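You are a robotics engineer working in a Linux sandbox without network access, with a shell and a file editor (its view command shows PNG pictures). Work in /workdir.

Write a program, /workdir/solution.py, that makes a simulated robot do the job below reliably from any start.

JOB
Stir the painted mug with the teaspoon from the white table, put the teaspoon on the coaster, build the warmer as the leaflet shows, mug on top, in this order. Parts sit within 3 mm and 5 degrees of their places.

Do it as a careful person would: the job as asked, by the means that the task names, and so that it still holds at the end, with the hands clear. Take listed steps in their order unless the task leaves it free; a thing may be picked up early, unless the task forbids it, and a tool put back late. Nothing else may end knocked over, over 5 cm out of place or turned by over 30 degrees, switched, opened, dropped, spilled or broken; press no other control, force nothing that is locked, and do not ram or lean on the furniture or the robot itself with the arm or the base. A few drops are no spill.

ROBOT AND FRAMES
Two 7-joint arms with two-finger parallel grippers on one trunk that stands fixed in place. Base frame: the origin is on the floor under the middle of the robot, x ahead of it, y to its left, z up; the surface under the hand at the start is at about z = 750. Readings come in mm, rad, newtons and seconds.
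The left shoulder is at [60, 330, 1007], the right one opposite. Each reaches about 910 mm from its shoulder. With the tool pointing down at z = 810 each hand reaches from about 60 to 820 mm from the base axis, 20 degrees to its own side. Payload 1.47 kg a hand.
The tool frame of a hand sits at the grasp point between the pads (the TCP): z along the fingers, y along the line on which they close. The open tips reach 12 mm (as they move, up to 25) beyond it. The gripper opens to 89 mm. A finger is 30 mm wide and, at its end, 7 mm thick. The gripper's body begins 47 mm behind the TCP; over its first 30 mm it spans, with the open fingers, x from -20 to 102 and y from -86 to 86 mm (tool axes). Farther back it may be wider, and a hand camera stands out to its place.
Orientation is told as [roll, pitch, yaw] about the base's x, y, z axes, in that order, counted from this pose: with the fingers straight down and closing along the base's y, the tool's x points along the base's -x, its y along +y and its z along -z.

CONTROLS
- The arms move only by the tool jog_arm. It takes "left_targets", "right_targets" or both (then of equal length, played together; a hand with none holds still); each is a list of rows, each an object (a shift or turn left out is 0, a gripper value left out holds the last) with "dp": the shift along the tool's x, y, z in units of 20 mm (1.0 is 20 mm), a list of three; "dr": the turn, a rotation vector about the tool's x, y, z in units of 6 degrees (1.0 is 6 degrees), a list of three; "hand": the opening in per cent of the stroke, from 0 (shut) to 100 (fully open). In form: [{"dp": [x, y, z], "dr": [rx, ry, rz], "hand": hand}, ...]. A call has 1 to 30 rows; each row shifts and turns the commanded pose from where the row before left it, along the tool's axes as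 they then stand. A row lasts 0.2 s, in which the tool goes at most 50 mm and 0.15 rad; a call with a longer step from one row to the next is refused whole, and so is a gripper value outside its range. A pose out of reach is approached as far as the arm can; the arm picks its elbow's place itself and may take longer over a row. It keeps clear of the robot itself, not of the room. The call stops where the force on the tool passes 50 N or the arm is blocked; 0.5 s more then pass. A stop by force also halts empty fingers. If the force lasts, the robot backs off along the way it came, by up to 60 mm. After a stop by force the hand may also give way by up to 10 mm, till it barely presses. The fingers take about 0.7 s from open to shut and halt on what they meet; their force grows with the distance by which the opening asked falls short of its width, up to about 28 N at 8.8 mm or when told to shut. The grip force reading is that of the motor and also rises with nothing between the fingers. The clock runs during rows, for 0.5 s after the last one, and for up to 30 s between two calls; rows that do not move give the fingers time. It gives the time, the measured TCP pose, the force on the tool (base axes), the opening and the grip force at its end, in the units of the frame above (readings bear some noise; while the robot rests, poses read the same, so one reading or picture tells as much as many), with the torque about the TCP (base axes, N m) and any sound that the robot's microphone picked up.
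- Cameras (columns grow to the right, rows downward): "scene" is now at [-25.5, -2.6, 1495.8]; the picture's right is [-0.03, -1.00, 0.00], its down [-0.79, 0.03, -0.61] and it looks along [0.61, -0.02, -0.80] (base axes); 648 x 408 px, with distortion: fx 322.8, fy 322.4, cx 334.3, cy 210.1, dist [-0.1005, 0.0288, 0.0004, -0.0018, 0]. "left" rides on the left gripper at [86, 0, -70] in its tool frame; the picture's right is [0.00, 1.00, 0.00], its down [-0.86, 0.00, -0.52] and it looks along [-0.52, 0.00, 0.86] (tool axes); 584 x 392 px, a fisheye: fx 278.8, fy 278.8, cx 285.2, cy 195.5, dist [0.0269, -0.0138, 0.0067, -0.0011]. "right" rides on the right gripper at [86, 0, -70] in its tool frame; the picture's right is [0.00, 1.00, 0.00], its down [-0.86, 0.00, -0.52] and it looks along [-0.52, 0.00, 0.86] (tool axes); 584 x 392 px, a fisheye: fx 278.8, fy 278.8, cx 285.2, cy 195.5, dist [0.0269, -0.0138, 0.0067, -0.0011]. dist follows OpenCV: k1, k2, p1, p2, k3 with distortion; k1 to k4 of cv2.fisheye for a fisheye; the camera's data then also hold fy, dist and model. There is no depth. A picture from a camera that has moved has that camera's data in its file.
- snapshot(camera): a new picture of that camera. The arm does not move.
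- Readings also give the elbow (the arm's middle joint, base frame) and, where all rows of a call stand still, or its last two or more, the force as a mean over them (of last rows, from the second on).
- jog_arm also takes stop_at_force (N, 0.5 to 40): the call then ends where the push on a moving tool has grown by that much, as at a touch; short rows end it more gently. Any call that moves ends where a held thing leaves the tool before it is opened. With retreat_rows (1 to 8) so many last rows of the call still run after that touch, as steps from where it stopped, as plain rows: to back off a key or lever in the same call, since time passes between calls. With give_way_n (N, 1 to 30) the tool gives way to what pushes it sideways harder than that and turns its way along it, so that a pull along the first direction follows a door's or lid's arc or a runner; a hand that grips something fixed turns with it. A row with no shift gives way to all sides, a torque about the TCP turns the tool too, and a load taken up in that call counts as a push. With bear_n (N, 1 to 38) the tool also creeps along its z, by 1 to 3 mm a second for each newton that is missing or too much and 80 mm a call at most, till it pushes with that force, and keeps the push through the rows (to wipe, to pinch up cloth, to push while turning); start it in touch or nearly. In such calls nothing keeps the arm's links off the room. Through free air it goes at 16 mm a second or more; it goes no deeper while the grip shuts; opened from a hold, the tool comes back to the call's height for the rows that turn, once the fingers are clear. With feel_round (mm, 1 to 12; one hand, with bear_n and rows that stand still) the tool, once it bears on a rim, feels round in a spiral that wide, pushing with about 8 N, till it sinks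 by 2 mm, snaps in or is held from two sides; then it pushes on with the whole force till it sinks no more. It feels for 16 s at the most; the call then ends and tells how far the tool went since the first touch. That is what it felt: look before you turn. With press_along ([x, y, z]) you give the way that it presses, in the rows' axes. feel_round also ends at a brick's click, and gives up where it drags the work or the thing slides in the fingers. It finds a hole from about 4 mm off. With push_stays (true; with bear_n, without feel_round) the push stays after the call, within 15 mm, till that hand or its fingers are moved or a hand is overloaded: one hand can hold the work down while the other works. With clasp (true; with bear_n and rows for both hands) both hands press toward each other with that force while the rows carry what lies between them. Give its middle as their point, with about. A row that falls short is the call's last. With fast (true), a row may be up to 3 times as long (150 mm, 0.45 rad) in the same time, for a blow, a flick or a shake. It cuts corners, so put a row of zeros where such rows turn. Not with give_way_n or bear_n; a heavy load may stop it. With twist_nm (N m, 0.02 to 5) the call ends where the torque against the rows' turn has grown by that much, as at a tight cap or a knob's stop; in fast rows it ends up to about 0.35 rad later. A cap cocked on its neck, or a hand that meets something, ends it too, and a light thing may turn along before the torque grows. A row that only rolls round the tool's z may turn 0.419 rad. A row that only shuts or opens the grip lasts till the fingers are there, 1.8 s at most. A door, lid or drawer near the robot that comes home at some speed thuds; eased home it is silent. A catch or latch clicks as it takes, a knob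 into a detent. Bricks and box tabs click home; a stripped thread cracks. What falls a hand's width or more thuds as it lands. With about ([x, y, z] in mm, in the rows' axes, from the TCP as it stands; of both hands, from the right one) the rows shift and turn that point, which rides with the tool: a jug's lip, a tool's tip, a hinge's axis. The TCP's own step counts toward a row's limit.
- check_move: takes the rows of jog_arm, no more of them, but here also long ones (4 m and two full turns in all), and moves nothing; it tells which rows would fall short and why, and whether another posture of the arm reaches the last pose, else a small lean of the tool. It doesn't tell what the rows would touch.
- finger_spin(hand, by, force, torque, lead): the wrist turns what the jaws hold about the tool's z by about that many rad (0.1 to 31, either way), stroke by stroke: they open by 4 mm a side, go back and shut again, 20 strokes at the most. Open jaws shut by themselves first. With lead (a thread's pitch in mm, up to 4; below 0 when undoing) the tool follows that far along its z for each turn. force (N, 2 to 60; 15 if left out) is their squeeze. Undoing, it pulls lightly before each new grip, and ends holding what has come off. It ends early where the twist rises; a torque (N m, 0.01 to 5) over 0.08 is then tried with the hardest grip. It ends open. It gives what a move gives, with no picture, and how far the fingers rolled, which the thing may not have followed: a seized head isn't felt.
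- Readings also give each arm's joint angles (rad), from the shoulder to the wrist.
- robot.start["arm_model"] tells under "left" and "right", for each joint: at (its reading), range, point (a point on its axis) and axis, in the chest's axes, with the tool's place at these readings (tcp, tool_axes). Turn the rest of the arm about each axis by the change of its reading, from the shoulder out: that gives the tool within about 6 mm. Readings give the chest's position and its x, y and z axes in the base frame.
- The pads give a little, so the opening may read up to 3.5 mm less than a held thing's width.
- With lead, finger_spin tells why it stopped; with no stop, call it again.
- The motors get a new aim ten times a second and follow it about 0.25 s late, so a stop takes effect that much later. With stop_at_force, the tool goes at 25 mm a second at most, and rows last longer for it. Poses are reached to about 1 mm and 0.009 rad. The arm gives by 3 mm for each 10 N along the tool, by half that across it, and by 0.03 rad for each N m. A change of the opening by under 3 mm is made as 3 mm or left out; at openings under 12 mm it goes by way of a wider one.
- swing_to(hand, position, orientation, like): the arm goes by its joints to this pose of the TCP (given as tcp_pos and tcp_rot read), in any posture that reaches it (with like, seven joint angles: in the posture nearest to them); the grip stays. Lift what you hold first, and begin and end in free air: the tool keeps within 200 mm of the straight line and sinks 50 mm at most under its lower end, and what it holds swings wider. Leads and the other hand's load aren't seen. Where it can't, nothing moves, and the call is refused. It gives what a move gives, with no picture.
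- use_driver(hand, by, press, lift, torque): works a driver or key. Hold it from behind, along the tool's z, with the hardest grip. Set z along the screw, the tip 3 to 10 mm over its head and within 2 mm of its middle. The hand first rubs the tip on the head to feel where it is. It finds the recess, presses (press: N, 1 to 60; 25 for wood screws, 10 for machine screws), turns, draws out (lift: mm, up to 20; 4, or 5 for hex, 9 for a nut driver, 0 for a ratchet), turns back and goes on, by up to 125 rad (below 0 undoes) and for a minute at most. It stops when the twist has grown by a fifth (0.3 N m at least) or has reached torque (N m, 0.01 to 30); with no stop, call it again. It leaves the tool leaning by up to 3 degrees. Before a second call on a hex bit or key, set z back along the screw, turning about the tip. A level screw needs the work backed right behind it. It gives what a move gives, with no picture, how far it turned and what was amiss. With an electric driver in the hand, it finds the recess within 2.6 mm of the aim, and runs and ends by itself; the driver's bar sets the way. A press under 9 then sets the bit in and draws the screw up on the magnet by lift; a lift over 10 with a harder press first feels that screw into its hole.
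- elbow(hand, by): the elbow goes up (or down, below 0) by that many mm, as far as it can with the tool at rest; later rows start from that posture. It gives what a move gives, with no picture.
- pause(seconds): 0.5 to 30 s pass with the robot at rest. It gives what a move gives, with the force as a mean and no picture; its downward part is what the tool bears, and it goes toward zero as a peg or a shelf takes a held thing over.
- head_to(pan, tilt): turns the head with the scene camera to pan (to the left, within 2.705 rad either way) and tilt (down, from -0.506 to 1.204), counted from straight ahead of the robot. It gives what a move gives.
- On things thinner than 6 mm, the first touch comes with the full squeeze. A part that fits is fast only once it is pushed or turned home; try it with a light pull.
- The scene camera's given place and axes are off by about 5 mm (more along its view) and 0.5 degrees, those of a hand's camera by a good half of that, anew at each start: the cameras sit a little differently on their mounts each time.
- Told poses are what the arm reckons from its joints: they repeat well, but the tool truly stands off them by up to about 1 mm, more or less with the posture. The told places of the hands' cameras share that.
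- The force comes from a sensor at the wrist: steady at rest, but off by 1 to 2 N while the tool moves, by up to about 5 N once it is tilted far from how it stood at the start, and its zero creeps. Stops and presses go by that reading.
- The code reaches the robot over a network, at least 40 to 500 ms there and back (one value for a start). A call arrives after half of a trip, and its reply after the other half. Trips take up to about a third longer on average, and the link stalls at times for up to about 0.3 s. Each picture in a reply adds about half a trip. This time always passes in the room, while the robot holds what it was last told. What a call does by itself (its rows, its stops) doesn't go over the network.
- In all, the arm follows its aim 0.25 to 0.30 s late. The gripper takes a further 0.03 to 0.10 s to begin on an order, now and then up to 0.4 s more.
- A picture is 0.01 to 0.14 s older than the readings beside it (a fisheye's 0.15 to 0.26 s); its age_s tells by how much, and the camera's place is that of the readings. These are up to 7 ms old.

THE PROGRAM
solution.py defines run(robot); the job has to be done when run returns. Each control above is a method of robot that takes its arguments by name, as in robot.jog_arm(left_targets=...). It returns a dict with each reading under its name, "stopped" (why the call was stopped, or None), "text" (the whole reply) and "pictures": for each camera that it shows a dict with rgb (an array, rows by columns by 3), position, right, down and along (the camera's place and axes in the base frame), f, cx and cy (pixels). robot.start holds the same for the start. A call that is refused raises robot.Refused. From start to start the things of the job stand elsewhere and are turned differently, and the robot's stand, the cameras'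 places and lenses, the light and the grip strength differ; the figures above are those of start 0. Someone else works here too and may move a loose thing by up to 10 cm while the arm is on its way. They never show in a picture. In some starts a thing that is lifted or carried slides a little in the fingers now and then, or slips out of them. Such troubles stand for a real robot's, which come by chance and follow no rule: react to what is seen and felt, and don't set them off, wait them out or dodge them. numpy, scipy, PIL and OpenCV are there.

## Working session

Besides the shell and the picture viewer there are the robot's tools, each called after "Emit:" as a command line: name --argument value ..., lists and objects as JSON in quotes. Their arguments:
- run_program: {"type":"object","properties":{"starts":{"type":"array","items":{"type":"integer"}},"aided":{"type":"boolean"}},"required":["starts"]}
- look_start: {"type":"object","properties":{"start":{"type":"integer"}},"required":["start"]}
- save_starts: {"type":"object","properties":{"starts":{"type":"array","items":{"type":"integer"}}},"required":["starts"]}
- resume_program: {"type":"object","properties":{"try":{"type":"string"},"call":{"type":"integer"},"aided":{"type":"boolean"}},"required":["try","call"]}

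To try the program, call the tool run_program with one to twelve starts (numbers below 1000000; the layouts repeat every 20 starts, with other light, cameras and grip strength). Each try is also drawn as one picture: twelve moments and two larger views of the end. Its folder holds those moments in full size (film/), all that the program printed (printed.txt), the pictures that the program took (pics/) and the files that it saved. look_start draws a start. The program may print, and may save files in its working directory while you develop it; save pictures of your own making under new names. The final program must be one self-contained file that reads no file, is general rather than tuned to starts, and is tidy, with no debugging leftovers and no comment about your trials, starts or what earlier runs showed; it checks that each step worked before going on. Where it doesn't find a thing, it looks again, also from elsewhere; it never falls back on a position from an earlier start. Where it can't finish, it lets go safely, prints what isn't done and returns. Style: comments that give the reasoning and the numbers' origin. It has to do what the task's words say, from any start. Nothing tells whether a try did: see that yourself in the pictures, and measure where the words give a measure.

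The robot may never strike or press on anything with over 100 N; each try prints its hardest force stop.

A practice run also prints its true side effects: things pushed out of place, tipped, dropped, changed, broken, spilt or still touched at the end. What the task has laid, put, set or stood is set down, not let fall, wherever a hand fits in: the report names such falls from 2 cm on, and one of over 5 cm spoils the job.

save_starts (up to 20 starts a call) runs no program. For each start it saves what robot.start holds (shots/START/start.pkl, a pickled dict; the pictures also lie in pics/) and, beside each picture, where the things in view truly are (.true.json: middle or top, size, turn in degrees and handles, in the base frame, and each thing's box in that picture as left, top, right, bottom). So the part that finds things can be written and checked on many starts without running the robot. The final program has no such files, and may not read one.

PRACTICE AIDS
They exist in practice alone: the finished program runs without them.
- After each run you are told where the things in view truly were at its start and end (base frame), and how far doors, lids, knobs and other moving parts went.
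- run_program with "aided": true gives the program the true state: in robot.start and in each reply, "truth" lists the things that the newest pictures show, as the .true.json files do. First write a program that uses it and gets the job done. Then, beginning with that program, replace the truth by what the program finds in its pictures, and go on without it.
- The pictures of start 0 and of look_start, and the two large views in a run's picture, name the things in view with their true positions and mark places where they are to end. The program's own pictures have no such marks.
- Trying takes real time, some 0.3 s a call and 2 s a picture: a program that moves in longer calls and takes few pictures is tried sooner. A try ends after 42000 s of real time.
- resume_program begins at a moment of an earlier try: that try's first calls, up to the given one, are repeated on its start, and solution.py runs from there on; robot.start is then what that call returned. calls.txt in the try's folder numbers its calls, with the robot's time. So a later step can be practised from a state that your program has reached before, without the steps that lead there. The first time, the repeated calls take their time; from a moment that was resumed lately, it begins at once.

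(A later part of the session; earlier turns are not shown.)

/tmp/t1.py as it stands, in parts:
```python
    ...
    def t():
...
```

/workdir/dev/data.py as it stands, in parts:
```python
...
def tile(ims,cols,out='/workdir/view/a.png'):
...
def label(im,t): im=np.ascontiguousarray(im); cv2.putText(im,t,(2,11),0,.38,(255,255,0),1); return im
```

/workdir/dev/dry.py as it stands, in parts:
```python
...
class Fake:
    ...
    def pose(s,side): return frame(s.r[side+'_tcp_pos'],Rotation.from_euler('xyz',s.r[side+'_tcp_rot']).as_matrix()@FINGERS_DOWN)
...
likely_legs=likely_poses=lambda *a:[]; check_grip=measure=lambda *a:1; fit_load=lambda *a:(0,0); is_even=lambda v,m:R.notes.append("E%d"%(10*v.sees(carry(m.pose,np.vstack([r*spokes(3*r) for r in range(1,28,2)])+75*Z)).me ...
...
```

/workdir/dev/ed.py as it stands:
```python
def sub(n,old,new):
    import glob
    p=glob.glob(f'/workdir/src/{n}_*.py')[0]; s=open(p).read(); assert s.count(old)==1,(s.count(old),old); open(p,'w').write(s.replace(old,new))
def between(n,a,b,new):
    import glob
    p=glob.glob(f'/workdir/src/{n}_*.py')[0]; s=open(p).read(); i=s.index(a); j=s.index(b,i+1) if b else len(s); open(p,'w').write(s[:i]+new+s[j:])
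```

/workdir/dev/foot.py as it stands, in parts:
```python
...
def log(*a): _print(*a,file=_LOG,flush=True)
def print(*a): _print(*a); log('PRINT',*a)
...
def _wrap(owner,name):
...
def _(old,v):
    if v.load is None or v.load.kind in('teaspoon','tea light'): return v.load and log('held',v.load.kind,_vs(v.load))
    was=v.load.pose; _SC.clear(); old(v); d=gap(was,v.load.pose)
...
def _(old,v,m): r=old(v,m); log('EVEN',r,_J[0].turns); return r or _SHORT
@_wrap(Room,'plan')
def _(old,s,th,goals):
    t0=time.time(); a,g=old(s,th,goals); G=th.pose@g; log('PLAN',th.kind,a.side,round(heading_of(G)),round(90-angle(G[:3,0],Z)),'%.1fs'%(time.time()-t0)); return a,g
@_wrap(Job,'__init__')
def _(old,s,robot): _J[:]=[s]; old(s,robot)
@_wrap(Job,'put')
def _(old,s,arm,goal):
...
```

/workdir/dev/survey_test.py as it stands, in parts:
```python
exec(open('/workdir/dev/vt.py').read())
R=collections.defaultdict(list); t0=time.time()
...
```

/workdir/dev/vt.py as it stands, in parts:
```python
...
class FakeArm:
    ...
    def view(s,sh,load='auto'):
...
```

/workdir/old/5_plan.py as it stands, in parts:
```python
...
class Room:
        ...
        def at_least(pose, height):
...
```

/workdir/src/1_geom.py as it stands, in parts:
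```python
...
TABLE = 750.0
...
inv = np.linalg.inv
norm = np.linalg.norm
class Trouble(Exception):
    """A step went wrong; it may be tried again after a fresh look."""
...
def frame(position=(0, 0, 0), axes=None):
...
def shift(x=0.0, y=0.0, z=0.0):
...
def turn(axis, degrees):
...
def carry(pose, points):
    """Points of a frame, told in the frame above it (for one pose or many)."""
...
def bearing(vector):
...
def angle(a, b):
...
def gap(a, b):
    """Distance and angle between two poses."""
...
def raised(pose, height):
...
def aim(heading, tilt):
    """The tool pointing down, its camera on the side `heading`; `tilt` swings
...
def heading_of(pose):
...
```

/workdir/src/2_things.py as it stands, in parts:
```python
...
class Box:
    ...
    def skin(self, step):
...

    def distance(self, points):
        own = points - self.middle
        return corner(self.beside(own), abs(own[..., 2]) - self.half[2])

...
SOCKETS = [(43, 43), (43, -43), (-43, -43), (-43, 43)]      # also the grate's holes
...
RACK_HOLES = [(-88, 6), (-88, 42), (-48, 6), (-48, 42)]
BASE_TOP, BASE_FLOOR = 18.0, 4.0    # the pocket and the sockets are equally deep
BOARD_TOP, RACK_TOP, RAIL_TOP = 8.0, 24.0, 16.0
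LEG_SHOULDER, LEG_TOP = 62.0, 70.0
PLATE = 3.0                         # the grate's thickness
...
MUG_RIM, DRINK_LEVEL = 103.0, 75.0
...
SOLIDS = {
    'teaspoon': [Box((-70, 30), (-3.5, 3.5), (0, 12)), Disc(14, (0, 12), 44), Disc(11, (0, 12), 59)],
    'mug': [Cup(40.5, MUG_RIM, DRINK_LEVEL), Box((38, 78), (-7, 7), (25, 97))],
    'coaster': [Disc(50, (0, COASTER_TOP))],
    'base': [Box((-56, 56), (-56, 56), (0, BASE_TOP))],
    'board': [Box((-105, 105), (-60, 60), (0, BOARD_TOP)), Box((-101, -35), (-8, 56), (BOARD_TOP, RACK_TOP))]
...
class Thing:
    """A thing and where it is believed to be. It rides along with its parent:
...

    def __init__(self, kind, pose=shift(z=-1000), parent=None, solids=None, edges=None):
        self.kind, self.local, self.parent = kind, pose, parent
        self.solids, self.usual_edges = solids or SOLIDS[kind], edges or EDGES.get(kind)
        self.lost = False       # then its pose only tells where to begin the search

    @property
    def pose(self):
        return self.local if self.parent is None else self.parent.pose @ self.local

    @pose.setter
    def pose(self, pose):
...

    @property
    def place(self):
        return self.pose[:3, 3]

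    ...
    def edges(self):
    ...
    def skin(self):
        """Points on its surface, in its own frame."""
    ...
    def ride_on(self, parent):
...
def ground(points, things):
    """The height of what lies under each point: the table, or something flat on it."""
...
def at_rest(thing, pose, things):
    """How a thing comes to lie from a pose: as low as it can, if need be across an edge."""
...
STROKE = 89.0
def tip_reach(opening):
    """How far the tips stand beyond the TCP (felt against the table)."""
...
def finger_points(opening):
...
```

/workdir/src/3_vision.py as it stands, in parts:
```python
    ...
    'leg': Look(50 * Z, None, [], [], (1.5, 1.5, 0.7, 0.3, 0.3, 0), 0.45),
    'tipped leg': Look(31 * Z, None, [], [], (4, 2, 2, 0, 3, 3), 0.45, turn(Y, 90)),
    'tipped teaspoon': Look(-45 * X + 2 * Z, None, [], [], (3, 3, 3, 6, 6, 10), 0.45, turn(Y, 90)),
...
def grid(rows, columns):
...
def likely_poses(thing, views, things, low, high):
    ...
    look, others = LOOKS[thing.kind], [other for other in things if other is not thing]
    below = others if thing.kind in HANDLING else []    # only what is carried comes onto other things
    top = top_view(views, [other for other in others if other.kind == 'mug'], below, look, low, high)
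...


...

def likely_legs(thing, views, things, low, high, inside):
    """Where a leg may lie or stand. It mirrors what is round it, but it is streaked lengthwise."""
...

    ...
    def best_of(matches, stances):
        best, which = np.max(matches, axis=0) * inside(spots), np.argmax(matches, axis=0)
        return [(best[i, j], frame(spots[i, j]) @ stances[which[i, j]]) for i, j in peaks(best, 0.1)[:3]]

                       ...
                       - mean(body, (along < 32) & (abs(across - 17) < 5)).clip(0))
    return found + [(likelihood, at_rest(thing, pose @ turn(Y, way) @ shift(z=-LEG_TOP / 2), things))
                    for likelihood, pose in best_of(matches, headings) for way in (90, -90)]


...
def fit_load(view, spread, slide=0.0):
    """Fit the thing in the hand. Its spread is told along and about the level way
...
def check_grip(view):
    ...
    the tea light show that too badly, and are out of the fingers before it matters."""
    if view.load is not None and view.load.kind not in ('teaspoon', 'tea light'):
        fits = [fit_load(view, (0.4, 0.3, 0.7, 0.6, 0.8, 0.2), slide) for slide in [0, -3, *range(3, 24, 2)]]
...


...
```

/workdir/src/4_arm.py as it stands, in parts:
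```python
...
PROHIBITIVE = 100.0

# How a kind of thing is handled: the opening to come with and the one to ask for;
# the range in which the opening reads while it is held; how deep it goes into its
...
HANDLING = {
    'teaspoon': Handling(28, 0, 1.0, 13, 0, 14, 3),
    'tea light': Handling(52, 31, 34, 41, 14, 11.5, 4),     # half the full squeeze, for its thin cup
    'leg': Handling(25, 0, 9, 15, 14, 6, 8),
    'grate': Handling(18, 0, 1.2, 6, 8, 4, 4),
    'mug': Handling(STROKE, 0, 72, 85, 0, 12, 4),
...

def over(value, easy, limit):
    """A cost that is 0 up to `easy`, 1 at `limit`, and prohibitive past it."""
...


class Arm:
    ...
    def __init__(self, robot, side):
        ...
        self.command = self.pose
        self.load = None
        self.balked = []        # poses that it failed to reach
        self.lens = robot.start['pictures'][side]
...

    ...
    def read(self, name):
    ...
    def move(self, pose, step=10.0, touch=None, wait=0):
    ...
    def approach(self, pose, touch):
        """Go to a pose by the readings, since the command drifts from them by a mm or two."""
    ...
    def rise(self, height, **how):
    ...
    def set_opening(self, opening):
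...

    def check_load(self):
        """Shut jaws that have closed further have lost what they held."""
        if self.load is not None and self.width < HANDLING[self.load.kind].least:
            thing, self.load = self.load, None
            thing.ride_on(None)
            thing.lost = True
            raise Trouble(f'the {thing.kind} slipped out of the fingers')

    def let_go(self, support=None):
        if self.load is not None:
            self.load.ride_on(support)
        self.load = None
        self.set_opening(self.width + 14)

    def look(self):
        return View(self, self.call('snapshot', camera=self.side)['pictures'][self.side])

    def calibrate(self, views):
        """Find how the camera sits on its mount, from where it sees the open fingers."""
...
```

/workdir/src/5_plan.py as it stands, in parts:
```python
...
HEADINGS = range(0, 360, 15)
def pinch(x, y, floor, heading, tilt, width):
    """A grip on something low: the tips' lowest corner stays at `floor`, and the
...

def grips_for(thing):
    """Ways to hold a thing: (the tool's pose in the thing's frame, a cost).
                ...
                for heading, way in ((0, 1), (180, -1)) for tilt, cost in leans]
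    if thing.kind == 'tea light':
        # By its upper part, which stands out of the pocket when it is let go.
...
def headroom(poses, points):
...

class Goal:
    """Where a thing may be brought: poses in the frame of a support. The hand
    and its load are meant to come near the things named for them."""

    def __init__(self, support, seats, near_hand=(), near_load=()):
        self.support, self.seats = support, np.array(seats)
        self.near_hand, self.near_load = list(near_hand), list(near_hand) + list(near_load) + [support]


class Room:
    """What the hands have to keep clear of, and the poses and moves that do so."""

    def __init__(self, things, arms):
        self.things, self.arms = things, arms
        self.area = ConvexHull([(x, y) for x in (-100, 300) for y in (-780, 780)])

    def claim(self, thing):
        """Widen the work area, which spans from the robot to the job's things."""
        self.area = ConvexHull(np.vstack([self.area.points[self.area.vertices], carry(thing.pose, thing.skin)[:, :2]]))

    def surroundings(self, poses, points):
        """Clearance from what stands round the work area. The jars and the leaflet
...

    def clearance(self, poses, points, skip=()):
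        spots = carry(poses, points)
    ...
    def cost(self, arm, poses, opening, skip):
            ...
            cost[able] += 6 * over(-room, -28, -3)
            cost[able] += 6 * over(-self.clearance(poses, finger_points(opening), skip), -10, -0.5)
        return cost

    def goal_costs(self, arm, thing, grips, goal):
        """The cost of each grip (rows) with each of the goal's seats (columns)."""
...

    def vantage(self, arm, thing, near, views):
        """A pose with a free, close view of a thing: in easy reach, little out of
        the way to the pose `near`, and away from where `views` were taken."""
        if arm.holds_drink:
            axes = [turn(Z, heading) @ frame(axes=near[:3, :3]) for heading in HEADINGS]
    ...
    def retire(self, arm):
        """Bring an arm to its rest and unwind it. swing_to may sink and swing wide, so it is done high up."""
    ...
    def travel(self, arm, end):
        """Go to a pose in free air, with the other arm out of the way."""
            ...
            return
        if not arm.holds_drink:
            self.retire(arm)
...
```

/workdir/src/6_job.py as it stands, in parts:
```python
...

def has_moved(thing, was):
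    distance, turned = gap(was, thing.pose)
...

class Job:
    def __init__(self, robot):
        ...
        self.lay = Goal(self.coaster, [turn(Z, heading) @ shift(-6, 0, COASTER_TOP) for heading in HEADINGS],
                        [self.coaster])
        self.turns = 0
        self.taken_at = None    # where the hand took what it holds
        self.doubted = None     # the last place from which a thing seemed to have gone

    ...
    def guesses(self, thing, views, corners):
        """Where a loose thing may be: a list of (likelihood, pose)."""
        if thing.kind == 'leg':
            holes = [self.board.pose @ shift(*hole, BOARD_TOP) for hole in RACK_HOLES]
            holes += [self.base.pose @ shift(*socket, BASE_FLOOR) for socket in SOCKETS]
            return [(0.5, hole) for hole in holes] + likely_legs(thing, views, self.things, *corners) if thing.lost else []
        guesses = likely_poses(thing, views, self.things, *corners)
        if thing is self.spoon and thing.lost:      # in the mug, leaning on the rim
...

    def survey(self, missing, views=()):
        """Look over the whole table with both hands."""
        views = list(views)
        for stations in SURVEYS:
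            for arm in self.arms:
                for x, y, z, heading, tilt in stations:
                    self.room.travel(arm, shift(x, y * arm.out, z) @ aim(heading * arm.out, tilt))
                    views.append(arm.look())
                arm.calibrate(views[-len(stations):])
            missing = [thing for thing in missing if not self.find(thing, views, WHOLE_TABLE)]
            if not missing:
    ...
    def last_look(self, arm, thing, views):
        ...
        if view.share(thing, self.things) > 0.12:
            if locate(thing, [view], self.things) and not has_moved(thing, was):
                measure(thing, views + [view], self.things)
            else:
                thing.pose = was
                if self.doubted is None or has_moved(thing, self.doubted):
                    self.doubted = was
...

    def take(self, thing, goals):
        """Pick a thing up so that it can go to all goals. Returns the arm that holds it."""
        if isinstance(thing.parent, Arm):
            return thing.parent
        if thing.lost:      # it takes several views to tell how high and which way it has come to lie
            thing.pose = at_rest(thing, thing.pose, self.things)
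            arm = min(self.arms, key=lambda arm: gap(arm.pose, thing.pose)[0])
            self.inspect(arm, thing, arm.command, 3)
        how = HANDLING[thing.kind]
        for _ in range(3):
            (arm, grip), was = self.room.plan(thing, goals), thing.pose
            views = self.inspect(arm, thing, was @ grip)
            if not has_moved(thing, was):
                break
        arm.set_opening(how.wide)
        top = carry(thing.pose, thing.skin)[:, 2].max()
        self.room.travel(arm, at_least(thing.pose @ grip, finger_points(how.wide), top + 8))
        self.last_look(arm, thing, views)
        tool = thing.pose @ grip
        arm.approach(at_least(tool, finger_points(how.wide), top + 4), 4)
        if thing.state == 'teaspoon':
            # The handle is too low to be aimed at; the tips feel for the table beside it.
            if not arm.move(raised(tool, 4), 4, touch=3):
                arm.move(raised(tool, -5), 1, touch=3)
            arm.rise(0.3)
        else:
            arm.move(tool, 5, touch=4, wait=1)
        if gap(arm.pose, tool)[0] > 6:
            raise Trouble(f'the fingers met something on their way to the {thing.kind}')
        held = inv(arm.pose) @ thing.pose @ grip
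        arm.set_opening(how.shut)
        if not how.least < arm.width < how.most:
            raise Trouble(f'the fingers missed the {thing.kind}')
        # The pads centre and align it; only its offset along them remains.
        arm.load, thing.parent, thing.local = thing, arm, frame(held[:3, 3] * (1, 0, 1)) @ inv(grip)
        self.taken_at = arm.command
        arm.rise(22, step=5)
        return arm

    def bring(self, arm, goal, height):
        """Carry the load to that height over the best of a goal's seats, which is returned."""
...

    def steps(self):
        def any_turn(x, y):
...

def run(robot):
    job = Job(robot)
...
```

```bash
cd /workdir && mkdir -p old/src_019 && cp src/* old/src_019/ && cat > /tmp/ed1.py <<'E'
exec(open('/workdir/dev/ed.py').read())
# ---- things
sub(2,'''    def distance(self, points):
        """How far points of the base''','''    def lose(self):
        self.ride_on(None)
        self.lost = True

    def has_left(self, pose):
        """Whether it is farther from a pose than measuring errs."""
        return np.greater(gap(pose, self.pose), (6, 8) if self.state == self.kind else (15, 20)).any()

    def distance(self, points):
        """How far points of the base''')
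# ---- vision
sub(3,'thing.kind in HANDLING','thing.kind in HOLDS')
sub(3,"(4, 2, 2, 0, 3, 3), 0.45","(4, 2, 2, 0, 3, 3), 0.43")
sub(3,'''    if view.load is not None and view.load.kind not in ('teaspoon', 'tea light'):''','''    if view.arm.hold in ('leg', 'grate', 'mug'):''')
# ---- arm
between(4,'# How a kind of thing is handled','def over(','''# For each way to hold a thing: the opening to come with and the one to ask for; the range in which the
# opening reads while it is held; and whether it is too low to be aimed at, so that the tips feel for the ground.
Hold = collections.namedtuple('Hold', 'wide shut least most low', defaults=[False])
HOLDS = {
    'teaspoon': Hold(28, 0, 1.0, 13, True),
    'tipped teaspoon': Hold(30, 0, 1.0, 13),
    'tea light': Hold(52, 31, 34, 41),      # half the full squeeze, for its thin cup
    'leg': Hold(25, 0, 9, 15),
    'tipped leg': Hold(28, 0, 9, 15, True),
    'leg by its ends': Hold(82, 0, 58, 73, True),
    'grate': Hold(18, 0, 1.2, 6),
    'mug': Hold(STROKE, 0, 72, 85),
}


''')
sub(4,'''        self.load = None
        self.balked''','''        self.load = self.hold = None
        self.balked''')
sub(4,'''    @property
    def holds_drink(self):
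        return self.load is not None and self.load.kind == 'mug'

''','')
between(4,'    def check_load(self):','    def look(self):','''    def check_load(self):
        """Shut jaws that have closed further have lost what they held."""
        if self.load is not None and self.width < HOLDS[self.hold].least:
            thing, self.load, self.hold = self.load, None, None
            thing.lose()
            raise Trouble(f'the {thing.kind} slipped out of the fingers')

    def let_go(self, support=None):
        if self.load is not None:
            self.load.ride_on(support)
        self.load = self.hold = None
        self.set_opening(self.width + 14)

''')
# ---- plan
import re
p='/workdir/src/5_plan.py'; s=open(p).read()
s=s.replace('if not arm.holds_drink',"if arm.hold != 'mug'").replace('arm.holds_drink',"arm.hold == 'mug'"); open(p,'w').write(s)
between(5,'def grips_for(thing):',"    if thing.kind == 'tea light':",'''def grips_for(thing, hold):
    """Grips of one sort: (the tool's pose in the thing's frame, a cost).
    Leaning the hand adds up to 150 mm of reach, but upright is preferred."""
    leans = [(tilt, (tilt / 40) ** 2) for tilt in (0, 12, 24, 36, 48)]
    if thing.state == 'tipped leg':
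        axis = thing.pose[:3, 2]
        under = (inv(thing.pose) @ frame(thing.place) @ turn(Z, bearing(axis)) @ turn(Y, angle(axis, Z) - 90)
                 @ shift(z=-6))
        if hold == 'leg by its ends':       # to get it away from what it has rolled against
            return [(under @ pinch(LEG_TOP / 2, 0, 0.5, heading, tilt, LEG_TOP), cost)
                    for heading in (90, -90) for tilt, cost in leans]
        # The hand makes a quarter turn to stand it up, so it starts out leaning over the pin.
        return [(under @ pinch(47, 0, 0.5, heading, tilt, 12), 0)
                for heading, tilts in ((0, (-12, -21, -30, -36)), (180, (48, 60, 70))) for tilt in tilts]
    if thing.kind == 'teaspoon':
        # By the handle's edges. On the table its end lies too flat for the pads, which stop
        # short of the tips; from 38 mm behind the middle on it is 4 to 9 mm off the table.
        return [(pinch(-23 - min(tilt, 24) / 4, 0, 0.5, heading, tilt * way, 8) if hold == 'teaspoon'
                 else pinch(-60, 0, -7, heading, tilt * way, 8), cost)
                for heading, way in ((0, 1), (180, -1)) for tilt, cost in leans]
''')
between(5,'class Goal:','class Room:','''class Goal:
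    """Where a thing may be brought: poses in the frame of a support. It goes in by `depth`, under
    a `push`, and may be let go `loose` above its seat. The hand and its load are meant to come
    near the things named for them."""

    def __init__(self, support, seats, depth=0, loose=14, push=4, near_hand=(), near_load=()):
        self.support, self.seats = support, np.array(seats)
        self.depth, self.loose, self.push = depth, loose, push
        self.near_hand, self.near_load = list(near_hand), list(near_hand) + list(near_load) + [support]


def aside(hold):
    """Spots on the table that both hands reach with ease."""
    stance = shift(z=6) @ turn(Y, 90) if hold == 'leg by its ends' else np.eye(4)
    return Goal(Thing('table', shift(z=TABLE)), [shift(x, y) @ turn(Z, heading) @ stance for x in (430, 490, 550)
                                                 for y in range(-210, 211, 70) for heading in range(0, 360, 30)])


''')
sub(2,"solids or SOLIDS[kind]","solids or SOLIDS.get(kind)")
between(5,'    def surroundings(self','    def clearance(','''    def beyond(self, spots):
        """How far spots lie outside the work area."""
        return (spots[..., :2] @ self.area.equations[:, :2].T + self.area.equations[:, 2]).max(-1)

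    def surroundings(self, poses, points):
        """Clearance from what stands round the work area. The jars and the leaflet
        (265 high, leaning back) are taken as one steep bank all round it."""
        spots = carry(poses, points)
        height = spots[..., 2] - TABLE
        return np.maximum(12 + height / 4 - self.beyond(spots), height - 275).min(-1)

''')
sub(5,"self.clearance(poses, finger_points(opening), skip), -10","self.clearance(raised(poses, 3), finger_points(opening), skip), -10")
between(5,'    def goal_costs(self','    def vantage(','''    def goal_costs(self, arm, thing, hold, grips, goal):
        """The cost of each grip (rows) with each of the goal's seats (columns)."""
        poses = goal.support.pose @ goal.seats
        tools = (poses[None] @ grips[:, None]).reshape(-1, 4, 4)
        _, first, same = np.unique(tools.reshape(-1, 16).round(2) + 0.0, axis=0, return_index=True, return_inverse=True)
        cost = self.cost(arm, tools[first], HOLDS[hold].wide, [thing] + goal.near_hand)[same.ravel()]
        room = self.clearance(poses, thing.skin, [thing] + goal.near_load)
        crowding = 6 * over(-room, -90, -15) if goal.support.kind == 'table' else np.clip(1 - room / 25, 0, 2) ** 2
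        return cost.reshape(len(grips), -1) + crowding

    def plan(self, thing, hold, goals):
        """The best arm and grip to take a thing and bring it to all goals, or None."""
        grips, liking = map(np.array, zip(*grips_for(thing, hold)))
        # The end of the spoon's handle looks the same from both sides, so either may count as its top.
        poses = [thing.pose] + [thing.pose @ shift(z=3) @ turn(X, 180)] * (hold == 'tipped teaspoon')
        costs = np.array([liking + sum(self.goal_costs(arm, thing, hold, grips, goal).min(1) for goal in goals)
                          + [self.cost(arm, pose @ grips, HOLDS[hold].wide, [thing]) for pose in poses] for arm in self.arms])
        if costs.min() > PROHIBITIVE:
            return None
        arm, side, grip = np.unravel_index(costs.argmin(), costs.shape)
        thing.pose = poses[side]
        return self.arms[arm], grips[grip]

    def seat_costs(self, arm, goal):
        return self.goal_costs(arm, arm.load, arm.hold, inv(arm.load.local)[None], goal)[0]

''')
# ---- job
between(6,'def has_moved(thing, was):','class Job:','')
sub(6,'''                        [self.coaster])
        self.turns = 0
        self.taken_at = None    # where the hand took what it holds
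''','''                        push=3, near_hand=[self.coaster])
        self.turns = 0
''')
between(6,"        if thing.kind == 'leg':\n            holes","        guesses = likely_poses",'''        if thing.kind == 'leg' and thing.lost:
            holes = [self.board.pose @ shift(*hole, BOARD_TOP) for hole in RACK_HOLES]
            holes += [self.base.pose @ shift(*socket, BASE_FLOOR) for socket in SOCKETS]
            return [(0.5, hole) for hole in holes] + likely_legs(thing, views, self.things, *corners, self.room.beyond)
        if thing.kind == 'leg':     # it may lie the other way round
            return [(1.0, thing.pose @ shift(z=LEG_SHOULDER) @ turn(X, 180))] * (thing.state == 'tipped leg')
''')
sub(3,'low, high, inside):','low, high, beyond):'); sub(3,'* inside(spots)','* (beyond(spots) < -3)')
between(6,'    def survey(self','            missing = [thing','''    def survey(self, missing, views=()):
        """Look over the whole table with both hands."""
        views = list(views)
        for stations in SURVEYS:
            for arm in self.arms:
                for x, y, z, heading, tilt in stations:
                    self.room.travel(arm, shift(x, y * arm.out, z) @ aim(heading * arm.out, tilt))
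                    views.append(arm.look())
                arm.calibrate(views[-len(stations):])
''')
sub(6,'''        thing.ride_on(None)
        thing.lost = True
''','''        thing.lose()
''')
sub(6,'not has_moved(thing, was):\n                measure','not thing.has_left(was):\n                measure')
sub(6,'has_moved(thing, self.doubted)','thing.has_left(self.doubted)')
between(6,'    def take(self, thing, goals):','    def place(self','''    def take(self, thing, goals):
        """Get a thing in hand so that it can go to all goals, if need be by way of a free spot. Returns the arm."""
        arm = thing.parent
        if isinstance(arm, Arm):
            if all(self.room.seat_costs(arm, goal).min() < PROHIBITIVE for goal in goals):
                return arm
            self.set_aside(arm)
        if thing.lost:      # it takes several views to tell how high and which way it has come to lie
            thing.pose = at_rest(thing, thing.pose, self.things)
            arm = min(self.arms, key=lambda arm: gap(arm.pose, thing.pose)[0])
            self.inspect(arm, thing, arm.command, 3)
        for _ in range(6):
            holds = [thing.state] + ['leg by its ends'] * (thing.state == 'tipped leg')
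            for hold, bound_for in [(thing.state, goals)] + [(hold, [aside(hold)]) for hold in holds]:
                if plan := self.room.plan(thing, hold, bound_for):
                    break
            else:
                thing.lose()
                raise Trouble(f'no hand has the reach and the room for the {thing.kind}')
            (arm, grip), was = plan, thing.pose
            views = self.inspect(arm, thing, was @ grip, 1 if hold == thing.kind else 3)
            if not thing.has_left(was):
                self.pick_up(arm, thing, hold, grip, views)
                if bound_for is goals:
                    return arm
                self.set_aside(arm)
        raise Trouble(f'no grip brings the {thing.kind} to its place')

    def pick_up(self, arm, thing, hold, grip, views):
        how, top = HOLDS[hold], carry(thing.pose, thing.skin)[:, 2].max()
        arm.set_opening(how.wide)
        self.room.travel(arm, at_least(thing.pose @ grip, finger_points(how.wide), top + 8))
        self.last_look(arm, thing, views)
        tool = thing.pose @ grip
        arm.approach(at_least(tool, finger_points(how.wide), top + 4), 4)
        if how.low:
            if not arm.move(raised(tool, 4), 4, touch=3):
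                arm.move(raised(tool, -5), 1, touch=3)
            arm.rise(0.3 + max(0, tip_reach(how.most) - tip_reach(how.wide)))   # the tips come forward as they shut
        else:
            arm.move(tool, 5, touch=4, wait=1)
        held, arrived = inv(arm.pose) @ tool, gap(arm.pose, tool)[0] < 6
        if arrived:
            arm.set_opening(how.shut)
        if not how.least < arm.width < how.most:
            thing.lose()
            raise Trouble(f'the fingers {"missed" if arrived else "met something on their way to"} the {thing.kind}')
        # The pads centre and align it; only its offset along them remains.
        arm.load, arm.hold = thing, hold
        thing.parent, thing.local = arm, frame(held[:3, 3] * (1, 0, 1)) @ inv(grip)
        arm.rise(22, step=5)

    def hover(self, arm, goal, height):
        """The best of a goal's seats, and the tool's pose with its load that high over it."""
        seat = goal.seats[self.room.seat_costs(arm, goal).argmin()]
        return seat, raised(goal.support.pose @ seat @ inv(arm.load.local), height)

    def set_aside(self, arm):
        self.room.travel(arm, self.hover(arm, aside(arm.hold), 25)[1])
        arm.rise(-30, step=2, touch=3)
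        arm.let_go()
        self.room.withdraw(arm)

    def bring(self, arm, goal, height):
        """Measure a goal's support and carry the load to that height over a seat. Returns the seat and the views."""
        was = goal.support.pose
        views = self.inspect(arm, goal.support, self.hover(arm, goal, 0)[1])
        if goal.support.has_left(was) and self.room.seat_costs(arm, goal).min() > PROHIBITIVE:
            raise Trouble(f'the {goal.support.kind} has been moved out of reach')
        seat, tool = self.hover(arm, goal, height)
        self.room.travel(arm, tool)
        return seat, views

    def put(self, arm, goal):
        """Lower the load into a seat, and let go only once it has gone down."""
        thing = arm.load
        seat, views = self.bring(arm, goal, goal.depth + 25)
        for peck in PECKS:
            # With the load and its seat measured in one picture, the camera's errors cancel.
            score, seen = fit_load(self.last_look(arm, goal.support, views), (1.2, 0.4, 0.3, 1, 2, 0))
            if score < 0.55 or thing is self.spoon:
                seen = thing.pose
            views = []      # a try may nudge the support
            tool = goal.support.pose @ seat @ inv(seen) @ arm.pose
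            tool = frame(carry(turn(Z, heading_of(tool)), (*peck, 0))) @ tool
            end = raised(tool, -3)
            if thing is self.light:     # the fingers can't follow it into the pocket
                end = at_least(end, finger_points(arm.width), goal.support.place[2] + BASE_TOP + 1.5)
            if not arm.approach(raised(tool, goal.depth + 3), goal.push):
                arm.move(end, 1.5, touch=goal.push)
            if goal.loose <= arm.pose[2, 3] - tool[2, 3] < goal.depth - 2:      # it has entered, but rubs
                arm.move(end, 1.5, touch=2 * goal.push)
            short = arm.pose[2, 3] - tool[2, 3]
            if short < goal.loose:
                arm.let_go(goal.support)
                thing.local = seat
                self.room.withdraw(arm)
                return seat
            if goal.depth:      # it stands on the seat's rim, which tells its height in the fingers
                thing.pose = raised(thing.pose, goal.depth - short)
            arm.rise(5 + max(0, goal.depth - short), step=5, wait=1)
        raise Trouble(f'the {thing.kind} does not go down into its place')

''')
between(6,'    def steps(self):','def run(robot):','''    def mug_on_top(self):
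        # The grate has 1.5 mm of play on its pins, so the mug goes midway between its middle and the base's.
        x, y, _ = carry(inv(self.grate.pose), carry(self.base.pose, LEG_SHOULDER * Z)) / 2
        seats = [shift(x, y, PLATE) @ turn(Z, heading) for heading in (0, 180)]
        self.place(self.mug, Goal(self.grate, seats, loose=12, near_load=self.legs), (2.5, 4))

    def steps(self):
        def in_base(x, y, **how):
            seats = [shift(x, y, BASE_FLOOR) @ turn(Z, heading) for heading in HEADINGS]
            return Goal(self.base, seats, BASE_TOP - BASE_FLOOR, **how)

        yield lambda: self.survey(self.on_table)
        yield self.stir
        yield lambda: self.place(self.spoon, self.lay, (9, 180))
        yield lambda: self.place(self.light, in_base(0, 0, loose=11.5, near_hand=[self.base]), (5, 12))
        # Near legs go to far sockets first, so that the others are not in the hand's way.
        shoulder = min((arm.shoulder for arm in self.arms), key=lambda at: norm(self.base.place + self.legs[0].place - 2 * at))
        legs = sorted(self.legs, key=lambda leg: norm(leg.place - shoulder))
        sockets = sorted(SOCKETS, key=lambda socket: -norm(carry(self.base.pose, (*socket, 0)) - shoulder))
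        for leg, socket in zip(legs, sockets):
            yield functools.partial(self.place, leg, in_base(*socket, loose=6, push=8), (4, 6))
        on_pins = [shift(z=BASE_FLOOR + LEG_SHOULDER) @ turn(Z, heading) for heading in (0, 90, 180, 270)]
        yield lambda: self.place(self.grate, Goal(self.base, on_pins, LEG_TOP - LEG_SHOULDER, 4, near_load=self.legs), (3.5, 4))
        yield self.mug_on_top

    def free_hand(self, arm):
        if arm.width < STROKE - 3:
            arm.let_go()
            self.room.withdraw(arm)

    def persist(self, step):
        """Do a step; after a trouble, draw back and go at it again, every third time with a new grip."""
        for tries in itertools.count(1):
            try:
                for arm in self.arms:
                    if arm.load is None:
                        self.free_hand(arm)
                    elif tries % 3 == 0:
                        self.set_aside(arm)
                return step()
            except Trouble as trouble:
                if tries == 8:
                    raise
                print(f'{trouble}; trying again')

    def clear_hands(self):
        """Set down what is still held, on a free spot or else right below, and draw back."""
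        for arm in sorted(self.arms, key=lambda arm: arm.width):
            if arm.load is not None:
                with contextlib.suppress(Trouble):
                    self.set_aside(arm)
            if arm.load is not None:
                with contextlib.suppress(Trouble):
                    arm.rise(-headroom(arm.command, arm.bulk) - 3, step=3, touch=4)
            with contextlib.suppress(Trouble):
                self.free_hand(arm)
            with contextlib.suppress(Trouble):
                self.room.retire(arm)


''')
E
python3 /tmp/ed1.py; python3 - <<'E'
s=open('/workdir/dev/foot.py').read()
i=s.index("@_wrap(Room,'plan')"); j=s.index("@_wrap(Job,'__init__')")
s=s[:i]+'''@_wrap(Room,'plan')
def _(old,s,th,hold,goals):
    t0=time.time(); r=old(s,th,hold,goals)
    if not r: log('PLAN',hold,goals[0].support.kind,None); return r
    a,g=r; G=th.pose@g; log('PLAN',hold,goals[0].support.kind,a.side,round(heading_of(G)),round(90-angle(G[:3,0],Z)),'%.1fs'%(time.time()-t0)); return r
'''+s[j:]
s=s.replace("if v.load is None or v.load.kind in('teaspoon','tea light'): return","if v.arm.hold not in('leg','grate','mug'): return")
open('/workdir/dev/foot.py','w').write(s)
E
cat dev/dry.py
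```

```text
# dry run with a fake robot and true poses: planning only
import sys,pickle,json,glob,os,time
os.chdir('/tmp')
for f in sorted(glob.glob('/workdir/src/*.py')): exec(compile(open(f).read(),f,'exec'))
np.set_printoptions(precision=1,suppress=True,linewidth=200)
NAMES={'teaspoon':'teaspoon','mug':'painted mug','coaster':'coaster','base':'warmer base','board':'warmer board','tea light':'tea light'}
def true_pose(kind,t):
    c=np.array(t['centre']);yaw=t['yaw']+(90 if kind in('grate','board') else 0)
    return frame(c-Z*t['size'][2]/2)@turn(Z,yaw)@shift(-18.5 if kind=='mug' else 0)
class Fake:
    class Refused(Exception): pass
    def __init__(s,n):
        s.start=pickle.load(open(f'/workdir/shots/{n}/start.pkl','rb')); s.r=dict(s.start); s.t=0; s.notes=[]
        s.truth={}
        for f in glob.glob(f'/workdir/shots/{n}/**/*.true.json',recursive=True):
            j=json.load(open(f))
            for t in (j if isinstance(j,list) else j['things']): s.truth[t['name']]=t
    def pose(s,side): return frame(s.r[side+'_tcp_pos'],Rotation.from_euler('xyz',s.r[side+'_tcp_rot']).as_matrix()@FINGERS_DOWN)
    def walk(s,k):
        side='left' if 'left_targets' in k else 'right'; P=s.pose(side); out=[]
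        for r in k[side+'_targets']: P=P@frame(np.array(r['dp'])*20)@turn(np.array(r['dr']),6); out.append(P)
        return side,out,k[side+'_targets']
    def jog_arm(s,**k):
        side,out,rows=s.walk(k); P=out[-1]; assert len(rows)<=30 and all(norm(r['dp'])<2.5 and norm(r['dr'])<1.43 for r in rows)
        s.r[side+'_tcp_pos']=P[:3,3]; s.r[side+'_tcp_rot']=Rotation.from_matrix(P[:3,:3]@FINGERS_DOWN).as_euler('xyz'); s.t+=.2*len(rows)+.8
        if 'hand' in rows[0]:
            w=rows[0]['hand']*.89; f=sys._getframe(4)
            if f.f_code.co_name=='take' and abs(w-f.f_locals['how'].shut)<.1: w={'teaspoon':8,'tea light':37.4,'leg':12,'grate':3,'mug':80}[f.f_locals['thing'].kind]
            s.r[side+'_width']=w
        return dict(s.r,stopped=None)
    def check_move(s,**k):
        side,out,_=s.walk(k); c=J.arms[side=='right'].posture(np.array(out))[1].max()
        if c>PROHIBITIVE: s.notes.append('x')
        if c>PROHIBITIVE and os.environ.get('V'):
            a=J.arms[side=='right']; cs=a.posture(np.array(out))[1]; d=lambda P:f"{P[:3,3].round()} h{wrap(heading_of(P)):.0f} t{90-angle(P[:3,0],Z):.0f}"
            o=over; L=[]; globals()['over']=lambda v,e,l:(L.append(round(float(v[0]))),o(v,e,l))[1]; a.posture(out[cs.argmax()][None]); globals()['over']=o
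            print(side,a.load and a.load.kind,d(a.pose),'->',d(out[-1]),'| worst',d(out[cs.argmax()]),'j6,span,j5,j7,wx',[L[i] for i in(0,1,3,5,6)])
        return {'text':'fall short' if c>PROHIBITIVE else ''}
    def swing_to(s,hand,position,orientation,like=None):
        s.notes.append('SWING'); s.r[hand+'_tcp_pos']=position; s.r[hand+'_tcp_rot']=orientation; return dict(s.r)
    def snapshot(s,camera):
        a=J.arms[camera=='right']; C=a.pose@a.camera; s.t+=.4
        return {'pictures':{camera:dict(a.lens,position=C[:3,3],right=C[:3,0],down=C[:3,1],along=C[:3,2])}}
def locate(th,views,things,guesses=()):
    if th.place[2]<0: th.pose=true_pose(th.kind,R.truth[NAMES[th.kind]])
    elif sys._getframe(2).f_code.co_name!='find': R.notes.append('%s%d'%(th.kind[:3] if th.kind!='tea light' else 'lig',10*views[-1].share(th,things)))
    return True
likely_legs=likely_poses=lambda *a:[]; check_grip=measure=lambda *a:1; fit_load=lambda *a:(0,0); is_even=lambda v,m:R.notes.append("E%d"%(10*v.sees(carry(m.pose,np.vstack([r*spokes(3*r) for r in range(1,28,2)])+75*Z)).mean())) or True; Arm.calibrate=lambda *a:0
_i=Job.__init__
def init(s,r):
    global J; J=s; _i(s,r)
Job.__init__=init
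for n in sys.argv[1:]:
    R=Fake(n); t0=time.time()
    if 'warmer board' not in R.truth: g=R.truth['warmer grate']; R.truth['warmer board']=dict(centre=carry(true_pose('grate',g),(-45,0,-4)),yaw=g['yaw'],size=[0,0,24])
    if not all(v in R.truth for v in NAMES.values()): print(n,'truth lacks',[v for v in NAMES.values() if v not in R.truth]); continue
    run(R); print(n,'sim %.0f cpu %.0f'%(R.t,time.time()-t0),*R.notes)
```

```bash
cd /workdir && cat > /tmp/ed1.py <<'E'
exec(open('/workdir/dev/ed.py').read())
sub(3,'''pose @ turn(Y, way) @ shift(z=-LEG_TOP / 2), things))
                    for likelihood, pose in best_of(matches, headings) for way in (90, -90)]''','''pose @ turn(Z, twin) @ turn(Y, 90) @ shift(z=-LEG_TOP / 2), things))
                    for likelihood, pose in best_of(matches, headings) for twin in (0, 180)]''')
s=open('/workdir/dev/dry.py').read()
s=s.replace("f.f_code.co_name=='take'","f.f_code.co_name=='pick_up'").replace("'mug':80}[f.f_locals['thing'].kind]","'mug':80}[f.f_locals['thing'].kind]+58*('ends' in f.f_locals['hold'])")
s=s.replace("for n in sys.argv[1:]:\n","""Arm.is_wound=False
if os.environ.get('DROP'):
    rng=np.random.default_rng(int(os.environ['DROP'])); _p=Job.pick_up; _l=locate
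    def locate(th,*a):
        if getattr(th,'fall',None) is not None: th.pose,th.fall=th.fall,None
        n=len(R.notes); _l(th,*a); del R.notes[n:]; return True
    def pick_up(s,arm,th,hold,grip,views):
        _p(s,arm,th,hold,grip,views)
        if hasattr(th,'fall'): R.notes.append('%s:%s%.0f'%(''.join(w[0] for w in hold.split()),arm.side[0],90-angle(arm.pose[:3,0],Z)))
        if th.kind in('leg','teaspoon') and not hasattr(th,'fall'):
            R.notes.append('|')
            while True:
                if th.kind=='teaspoon': P=s.mug.pose@turn(Z,rng.uniform(0,360))@shift(36,0,MUG_RIM)@turn(Y,90+26)@shift(39,0,-2); break
                p=th.place+(s.base.place-th.place)*rng.uniform(0,.7)+rng.normal(size=3)*40
                P=at_rest(th,frame(p)@turn(Z,rng.uniform(0,360))@turn(Y,90)@shift(z=-35),s.things); pts=carry(P,SOLIDS['leg'][0].skin(5))
                if pts[:,2].max()<TABLE+25 and s.room.beyond(pts).max()<0 and min(o.distance(pts).min() for o in s.things if o is not th)>-1: break
            th.fall=P; R.r[arm.side+'_width']=0; arm.rise(1)
    Job.pick_up=pick_up; _pr=print
    def print(*a):
        if 'trying again' not in a[0]: _pr(*[str(x)[:70] for x in a])
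    _ps=Job.persist
    def persist(s,step):
        try: _ps(s,step)
        except Trouble as e:
            R.notes.append('FAIL(%s)'%str(e)[:22])
            if not hasattr(step,'args'): raise
            th,g,_=step.args; th.parent=g.support; th.local=g.seats[0]
            for a in s.arms: a.load=a.hold=None
    Job.persist=persist
for n in sys.argv[1:]:
""")
open('/workdir/dev/dry.py','w').write(s)
E
python3 /tmp/ed1.py; (python3 dev/dry.py 0 1 2 & DROP=1 python3 dev/dry.py 0 1 2; wait)
```

```text
0 sim 482 cpu 16 tea10 tea10 mug10 mug2 mug10 E10 coa10 coa6 tea9 lig10 lig10 bas10 bas7 lig10 leg7 leg6 bas8 bas4 leg7 leg7 leg7 bas7 bas2 leg7 leg10 leg7 bas6 bas3 leg7 leg10 leg7 bas5 bas5 leg10 gra10 gra9 bas2 bas1 gra9 mug10 mug10 gra9 gra3 mug10
1 sim 488 cpu 15 tea10 tea10 mug10 mug2 mug10 E10 coa10 coa6 tea10 lig10 lig10 bas9 bas7 lig10 leg10 leg6 bas8 bas4 leg7 leg10 leg7 bas7 bas4 leg10 leg10 leg7 bas6 bas5 leg10 leg10 leg7 bas5 bas4 leg7 gra10 gra7 bas3 gra9 mug10 mug10 gra9 gra3 mug10
2 sim 476 cpu 16 tea10 tea10 mug10 mug6 mug10 E10 coa10 coa6 tea9 lig10 lig10 bas10 bas6 lig10 leg10 leg7 bas8 bas6 leg10 leg10 leg7 bas7 bas5 leg7 leg10 leg7 bas6 bas4 leg10 leg10 leg7 bas5 bas4 leg7 gra10 gra9 bas3 bas1 gra9 mug10 mug10 gra9 gra3 mug10
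0 sim 882 cpu 59 | tt:l-16 E10 | lbie:l0 tl:r-30 | lbie:l24 tl:r48 | FAIL(no hand has the reach ) | FAIL(no hand has the reach )
1 sim 793 cpu 43 | tt:r-64 E10 | tl:r48 | tl:l60 | FAIL(no hand has the reach ) | lbie:l12 tl:r48
2 sim 758 cpu 28 | tt:l-16 E10 | tl:l-21 | tl:r-30 | tl:l48 | tl:l-21
```

```bash
cd /workdir && python3 - <<'E'
s=open('/workdir/dev/dry.py').read()
s=s.replace("            th,g,_=step.args;","            th,g,_=step.args; pickle.dump([(t.kind,t.pose,t is th) for t in s.things],open(f'/tmp/fail_{n}_{len(R.notes)}.pkl','wb'));")
open('/workdir/dev/dry.py','w').write(s)
E
rm -f /tmp/fail_*; (DROP=2 python3 dev/dry.py 3 4 5 6 7 8 9 10 & DROP=1 python3 dev/dry.py 0 1 11 12 13 14 15 16 ; wait)
```

```text
0 sim 882 cpu 61 | tt:l-16 E10 | lbie:l0 tl:r-30 | lbie:l24 tl:r48 | FAIL(no hand has the reach ) | FAIL(no hand has the reach )
1 sim 793 cpu 47 | tt:r-64 E10 | tl:r48 | tl:l60 | FAIL(no hand has the reach ) | lbie:l12 tl:r48
11 sim 827 cpu 62 | tt:l-68 E10 | lbie:r48 tl:l-30 | lbie:l0 tl:l48 | FAIL(no hand has the reach ) | FAIL(no hand has the reach )
12 sim 809 cpu 44 | tt:r-64 E10 | tl:r48 | FAIL(no hand has the reach ) | tl:r-31 | tl:r48
13 sim 831 cpu 33 | tt:r-16 E10 | lbie:r0 tl:r-30 | tl:l-12 | tl:l-12 | tl:l-12
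14 sim 863 cpu 34 | tt:r-64 E10 | tl:l-13 | tl:r59 | lbie:l48 tl:r-30 | tl:r-30
15 sim 923 cpu 35 | tt:l-16 E10 | tl:l-12 | lbie:l24 tl:r-21 | lbie:l0 tl:l48 | lbie:l24 tl:r48
16 sim 806 cpu 28 | tt:l-16 E10 | tl:l48 | tl:r-30 | lbie:l12 tl:r-30 | tl:l-21
3 sim 918 cpu 51 | tt:r-64 E10 | lbie:r36 tl:r-30 | lbie:l48 tl:r-30 | lbie:r36 tl:l48 | FAIL(no hand has the reach )
4 sim 876 cpu 34 | tt:r-16 E10 | tl:l-36 | tl:l48 | tl:l48 | lbie:l24 tl:r48
5 sim 939 cpu 52 | tt:l-68 E10 | lbie:r48 tl:l-30 | FAIL(no hand has the reach ) | lbie:l36 tl:l-21 | lbie:l12 tl:r-30
6 sim 983 cpu 37 | tt:l-16 E10 | lbie:l-0 tl:r48 | tl:l48 | lbie:r24 tl:l-30 | lbie:r36 tl:l-30
7 sim 804 cpu 61 | tt:r64 E10 | FAIL(no hand has the reach ) | lbie:l24 tl:r48 | FAIL(no hand has the reach ) | tl:l-30
8 sim 817 cpu 61 | tt:l-16 E10 | FAIL(no hand has the reach ) | tl:l48 | lbie:l0 tl:r-30 | FAIL(no hand has the reach )
9 sim 784 cpu 27 | tt:r-16 E10 | tl:r54 | tl:l-30 | tl:l48 | tl:l-21
10 sim 816 cpu 43 | tt:r-16 E10 | tl:r63 | lbie:l36 tl:r-30 | FAIL(no hand has the reach ) | tl:l-12
```

```bash
cd /workdir && cat > /tmp/f1.py <<'E'
exec(open('/workdir/dev/vt.py').read())
ims=[]
for f in sorted(glob.glob('/tmp/fail_*')):
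    L=pickle.load(open(f,'rb')); T=[Thing(k,p) for k,p,_ in L]; th=T[[x[2] for x in L].index(True)]
    r=Room(T,[]); [r.claim(t) for t in T]
    c=carry(th.pose,35*Z); g=c*(1,1,0)+(140-grid(280,280))*(1,1,0); im=np.full((280,280,3),235,np.uint8); im[r.beyond(g)>0]=(255,200,200)
    for z in(3,7,12,17,22,30,60):
        for t in T: im[t.distance(g+(TABLE+z)*Z)<0]=(255,0,0) if t is th else 220-3*z
    ims.append(label(im,f[10:]+str(c.round())))
tile(ims,5)
E
python3 /tmp/f1.py
```

```text
(no output)
```

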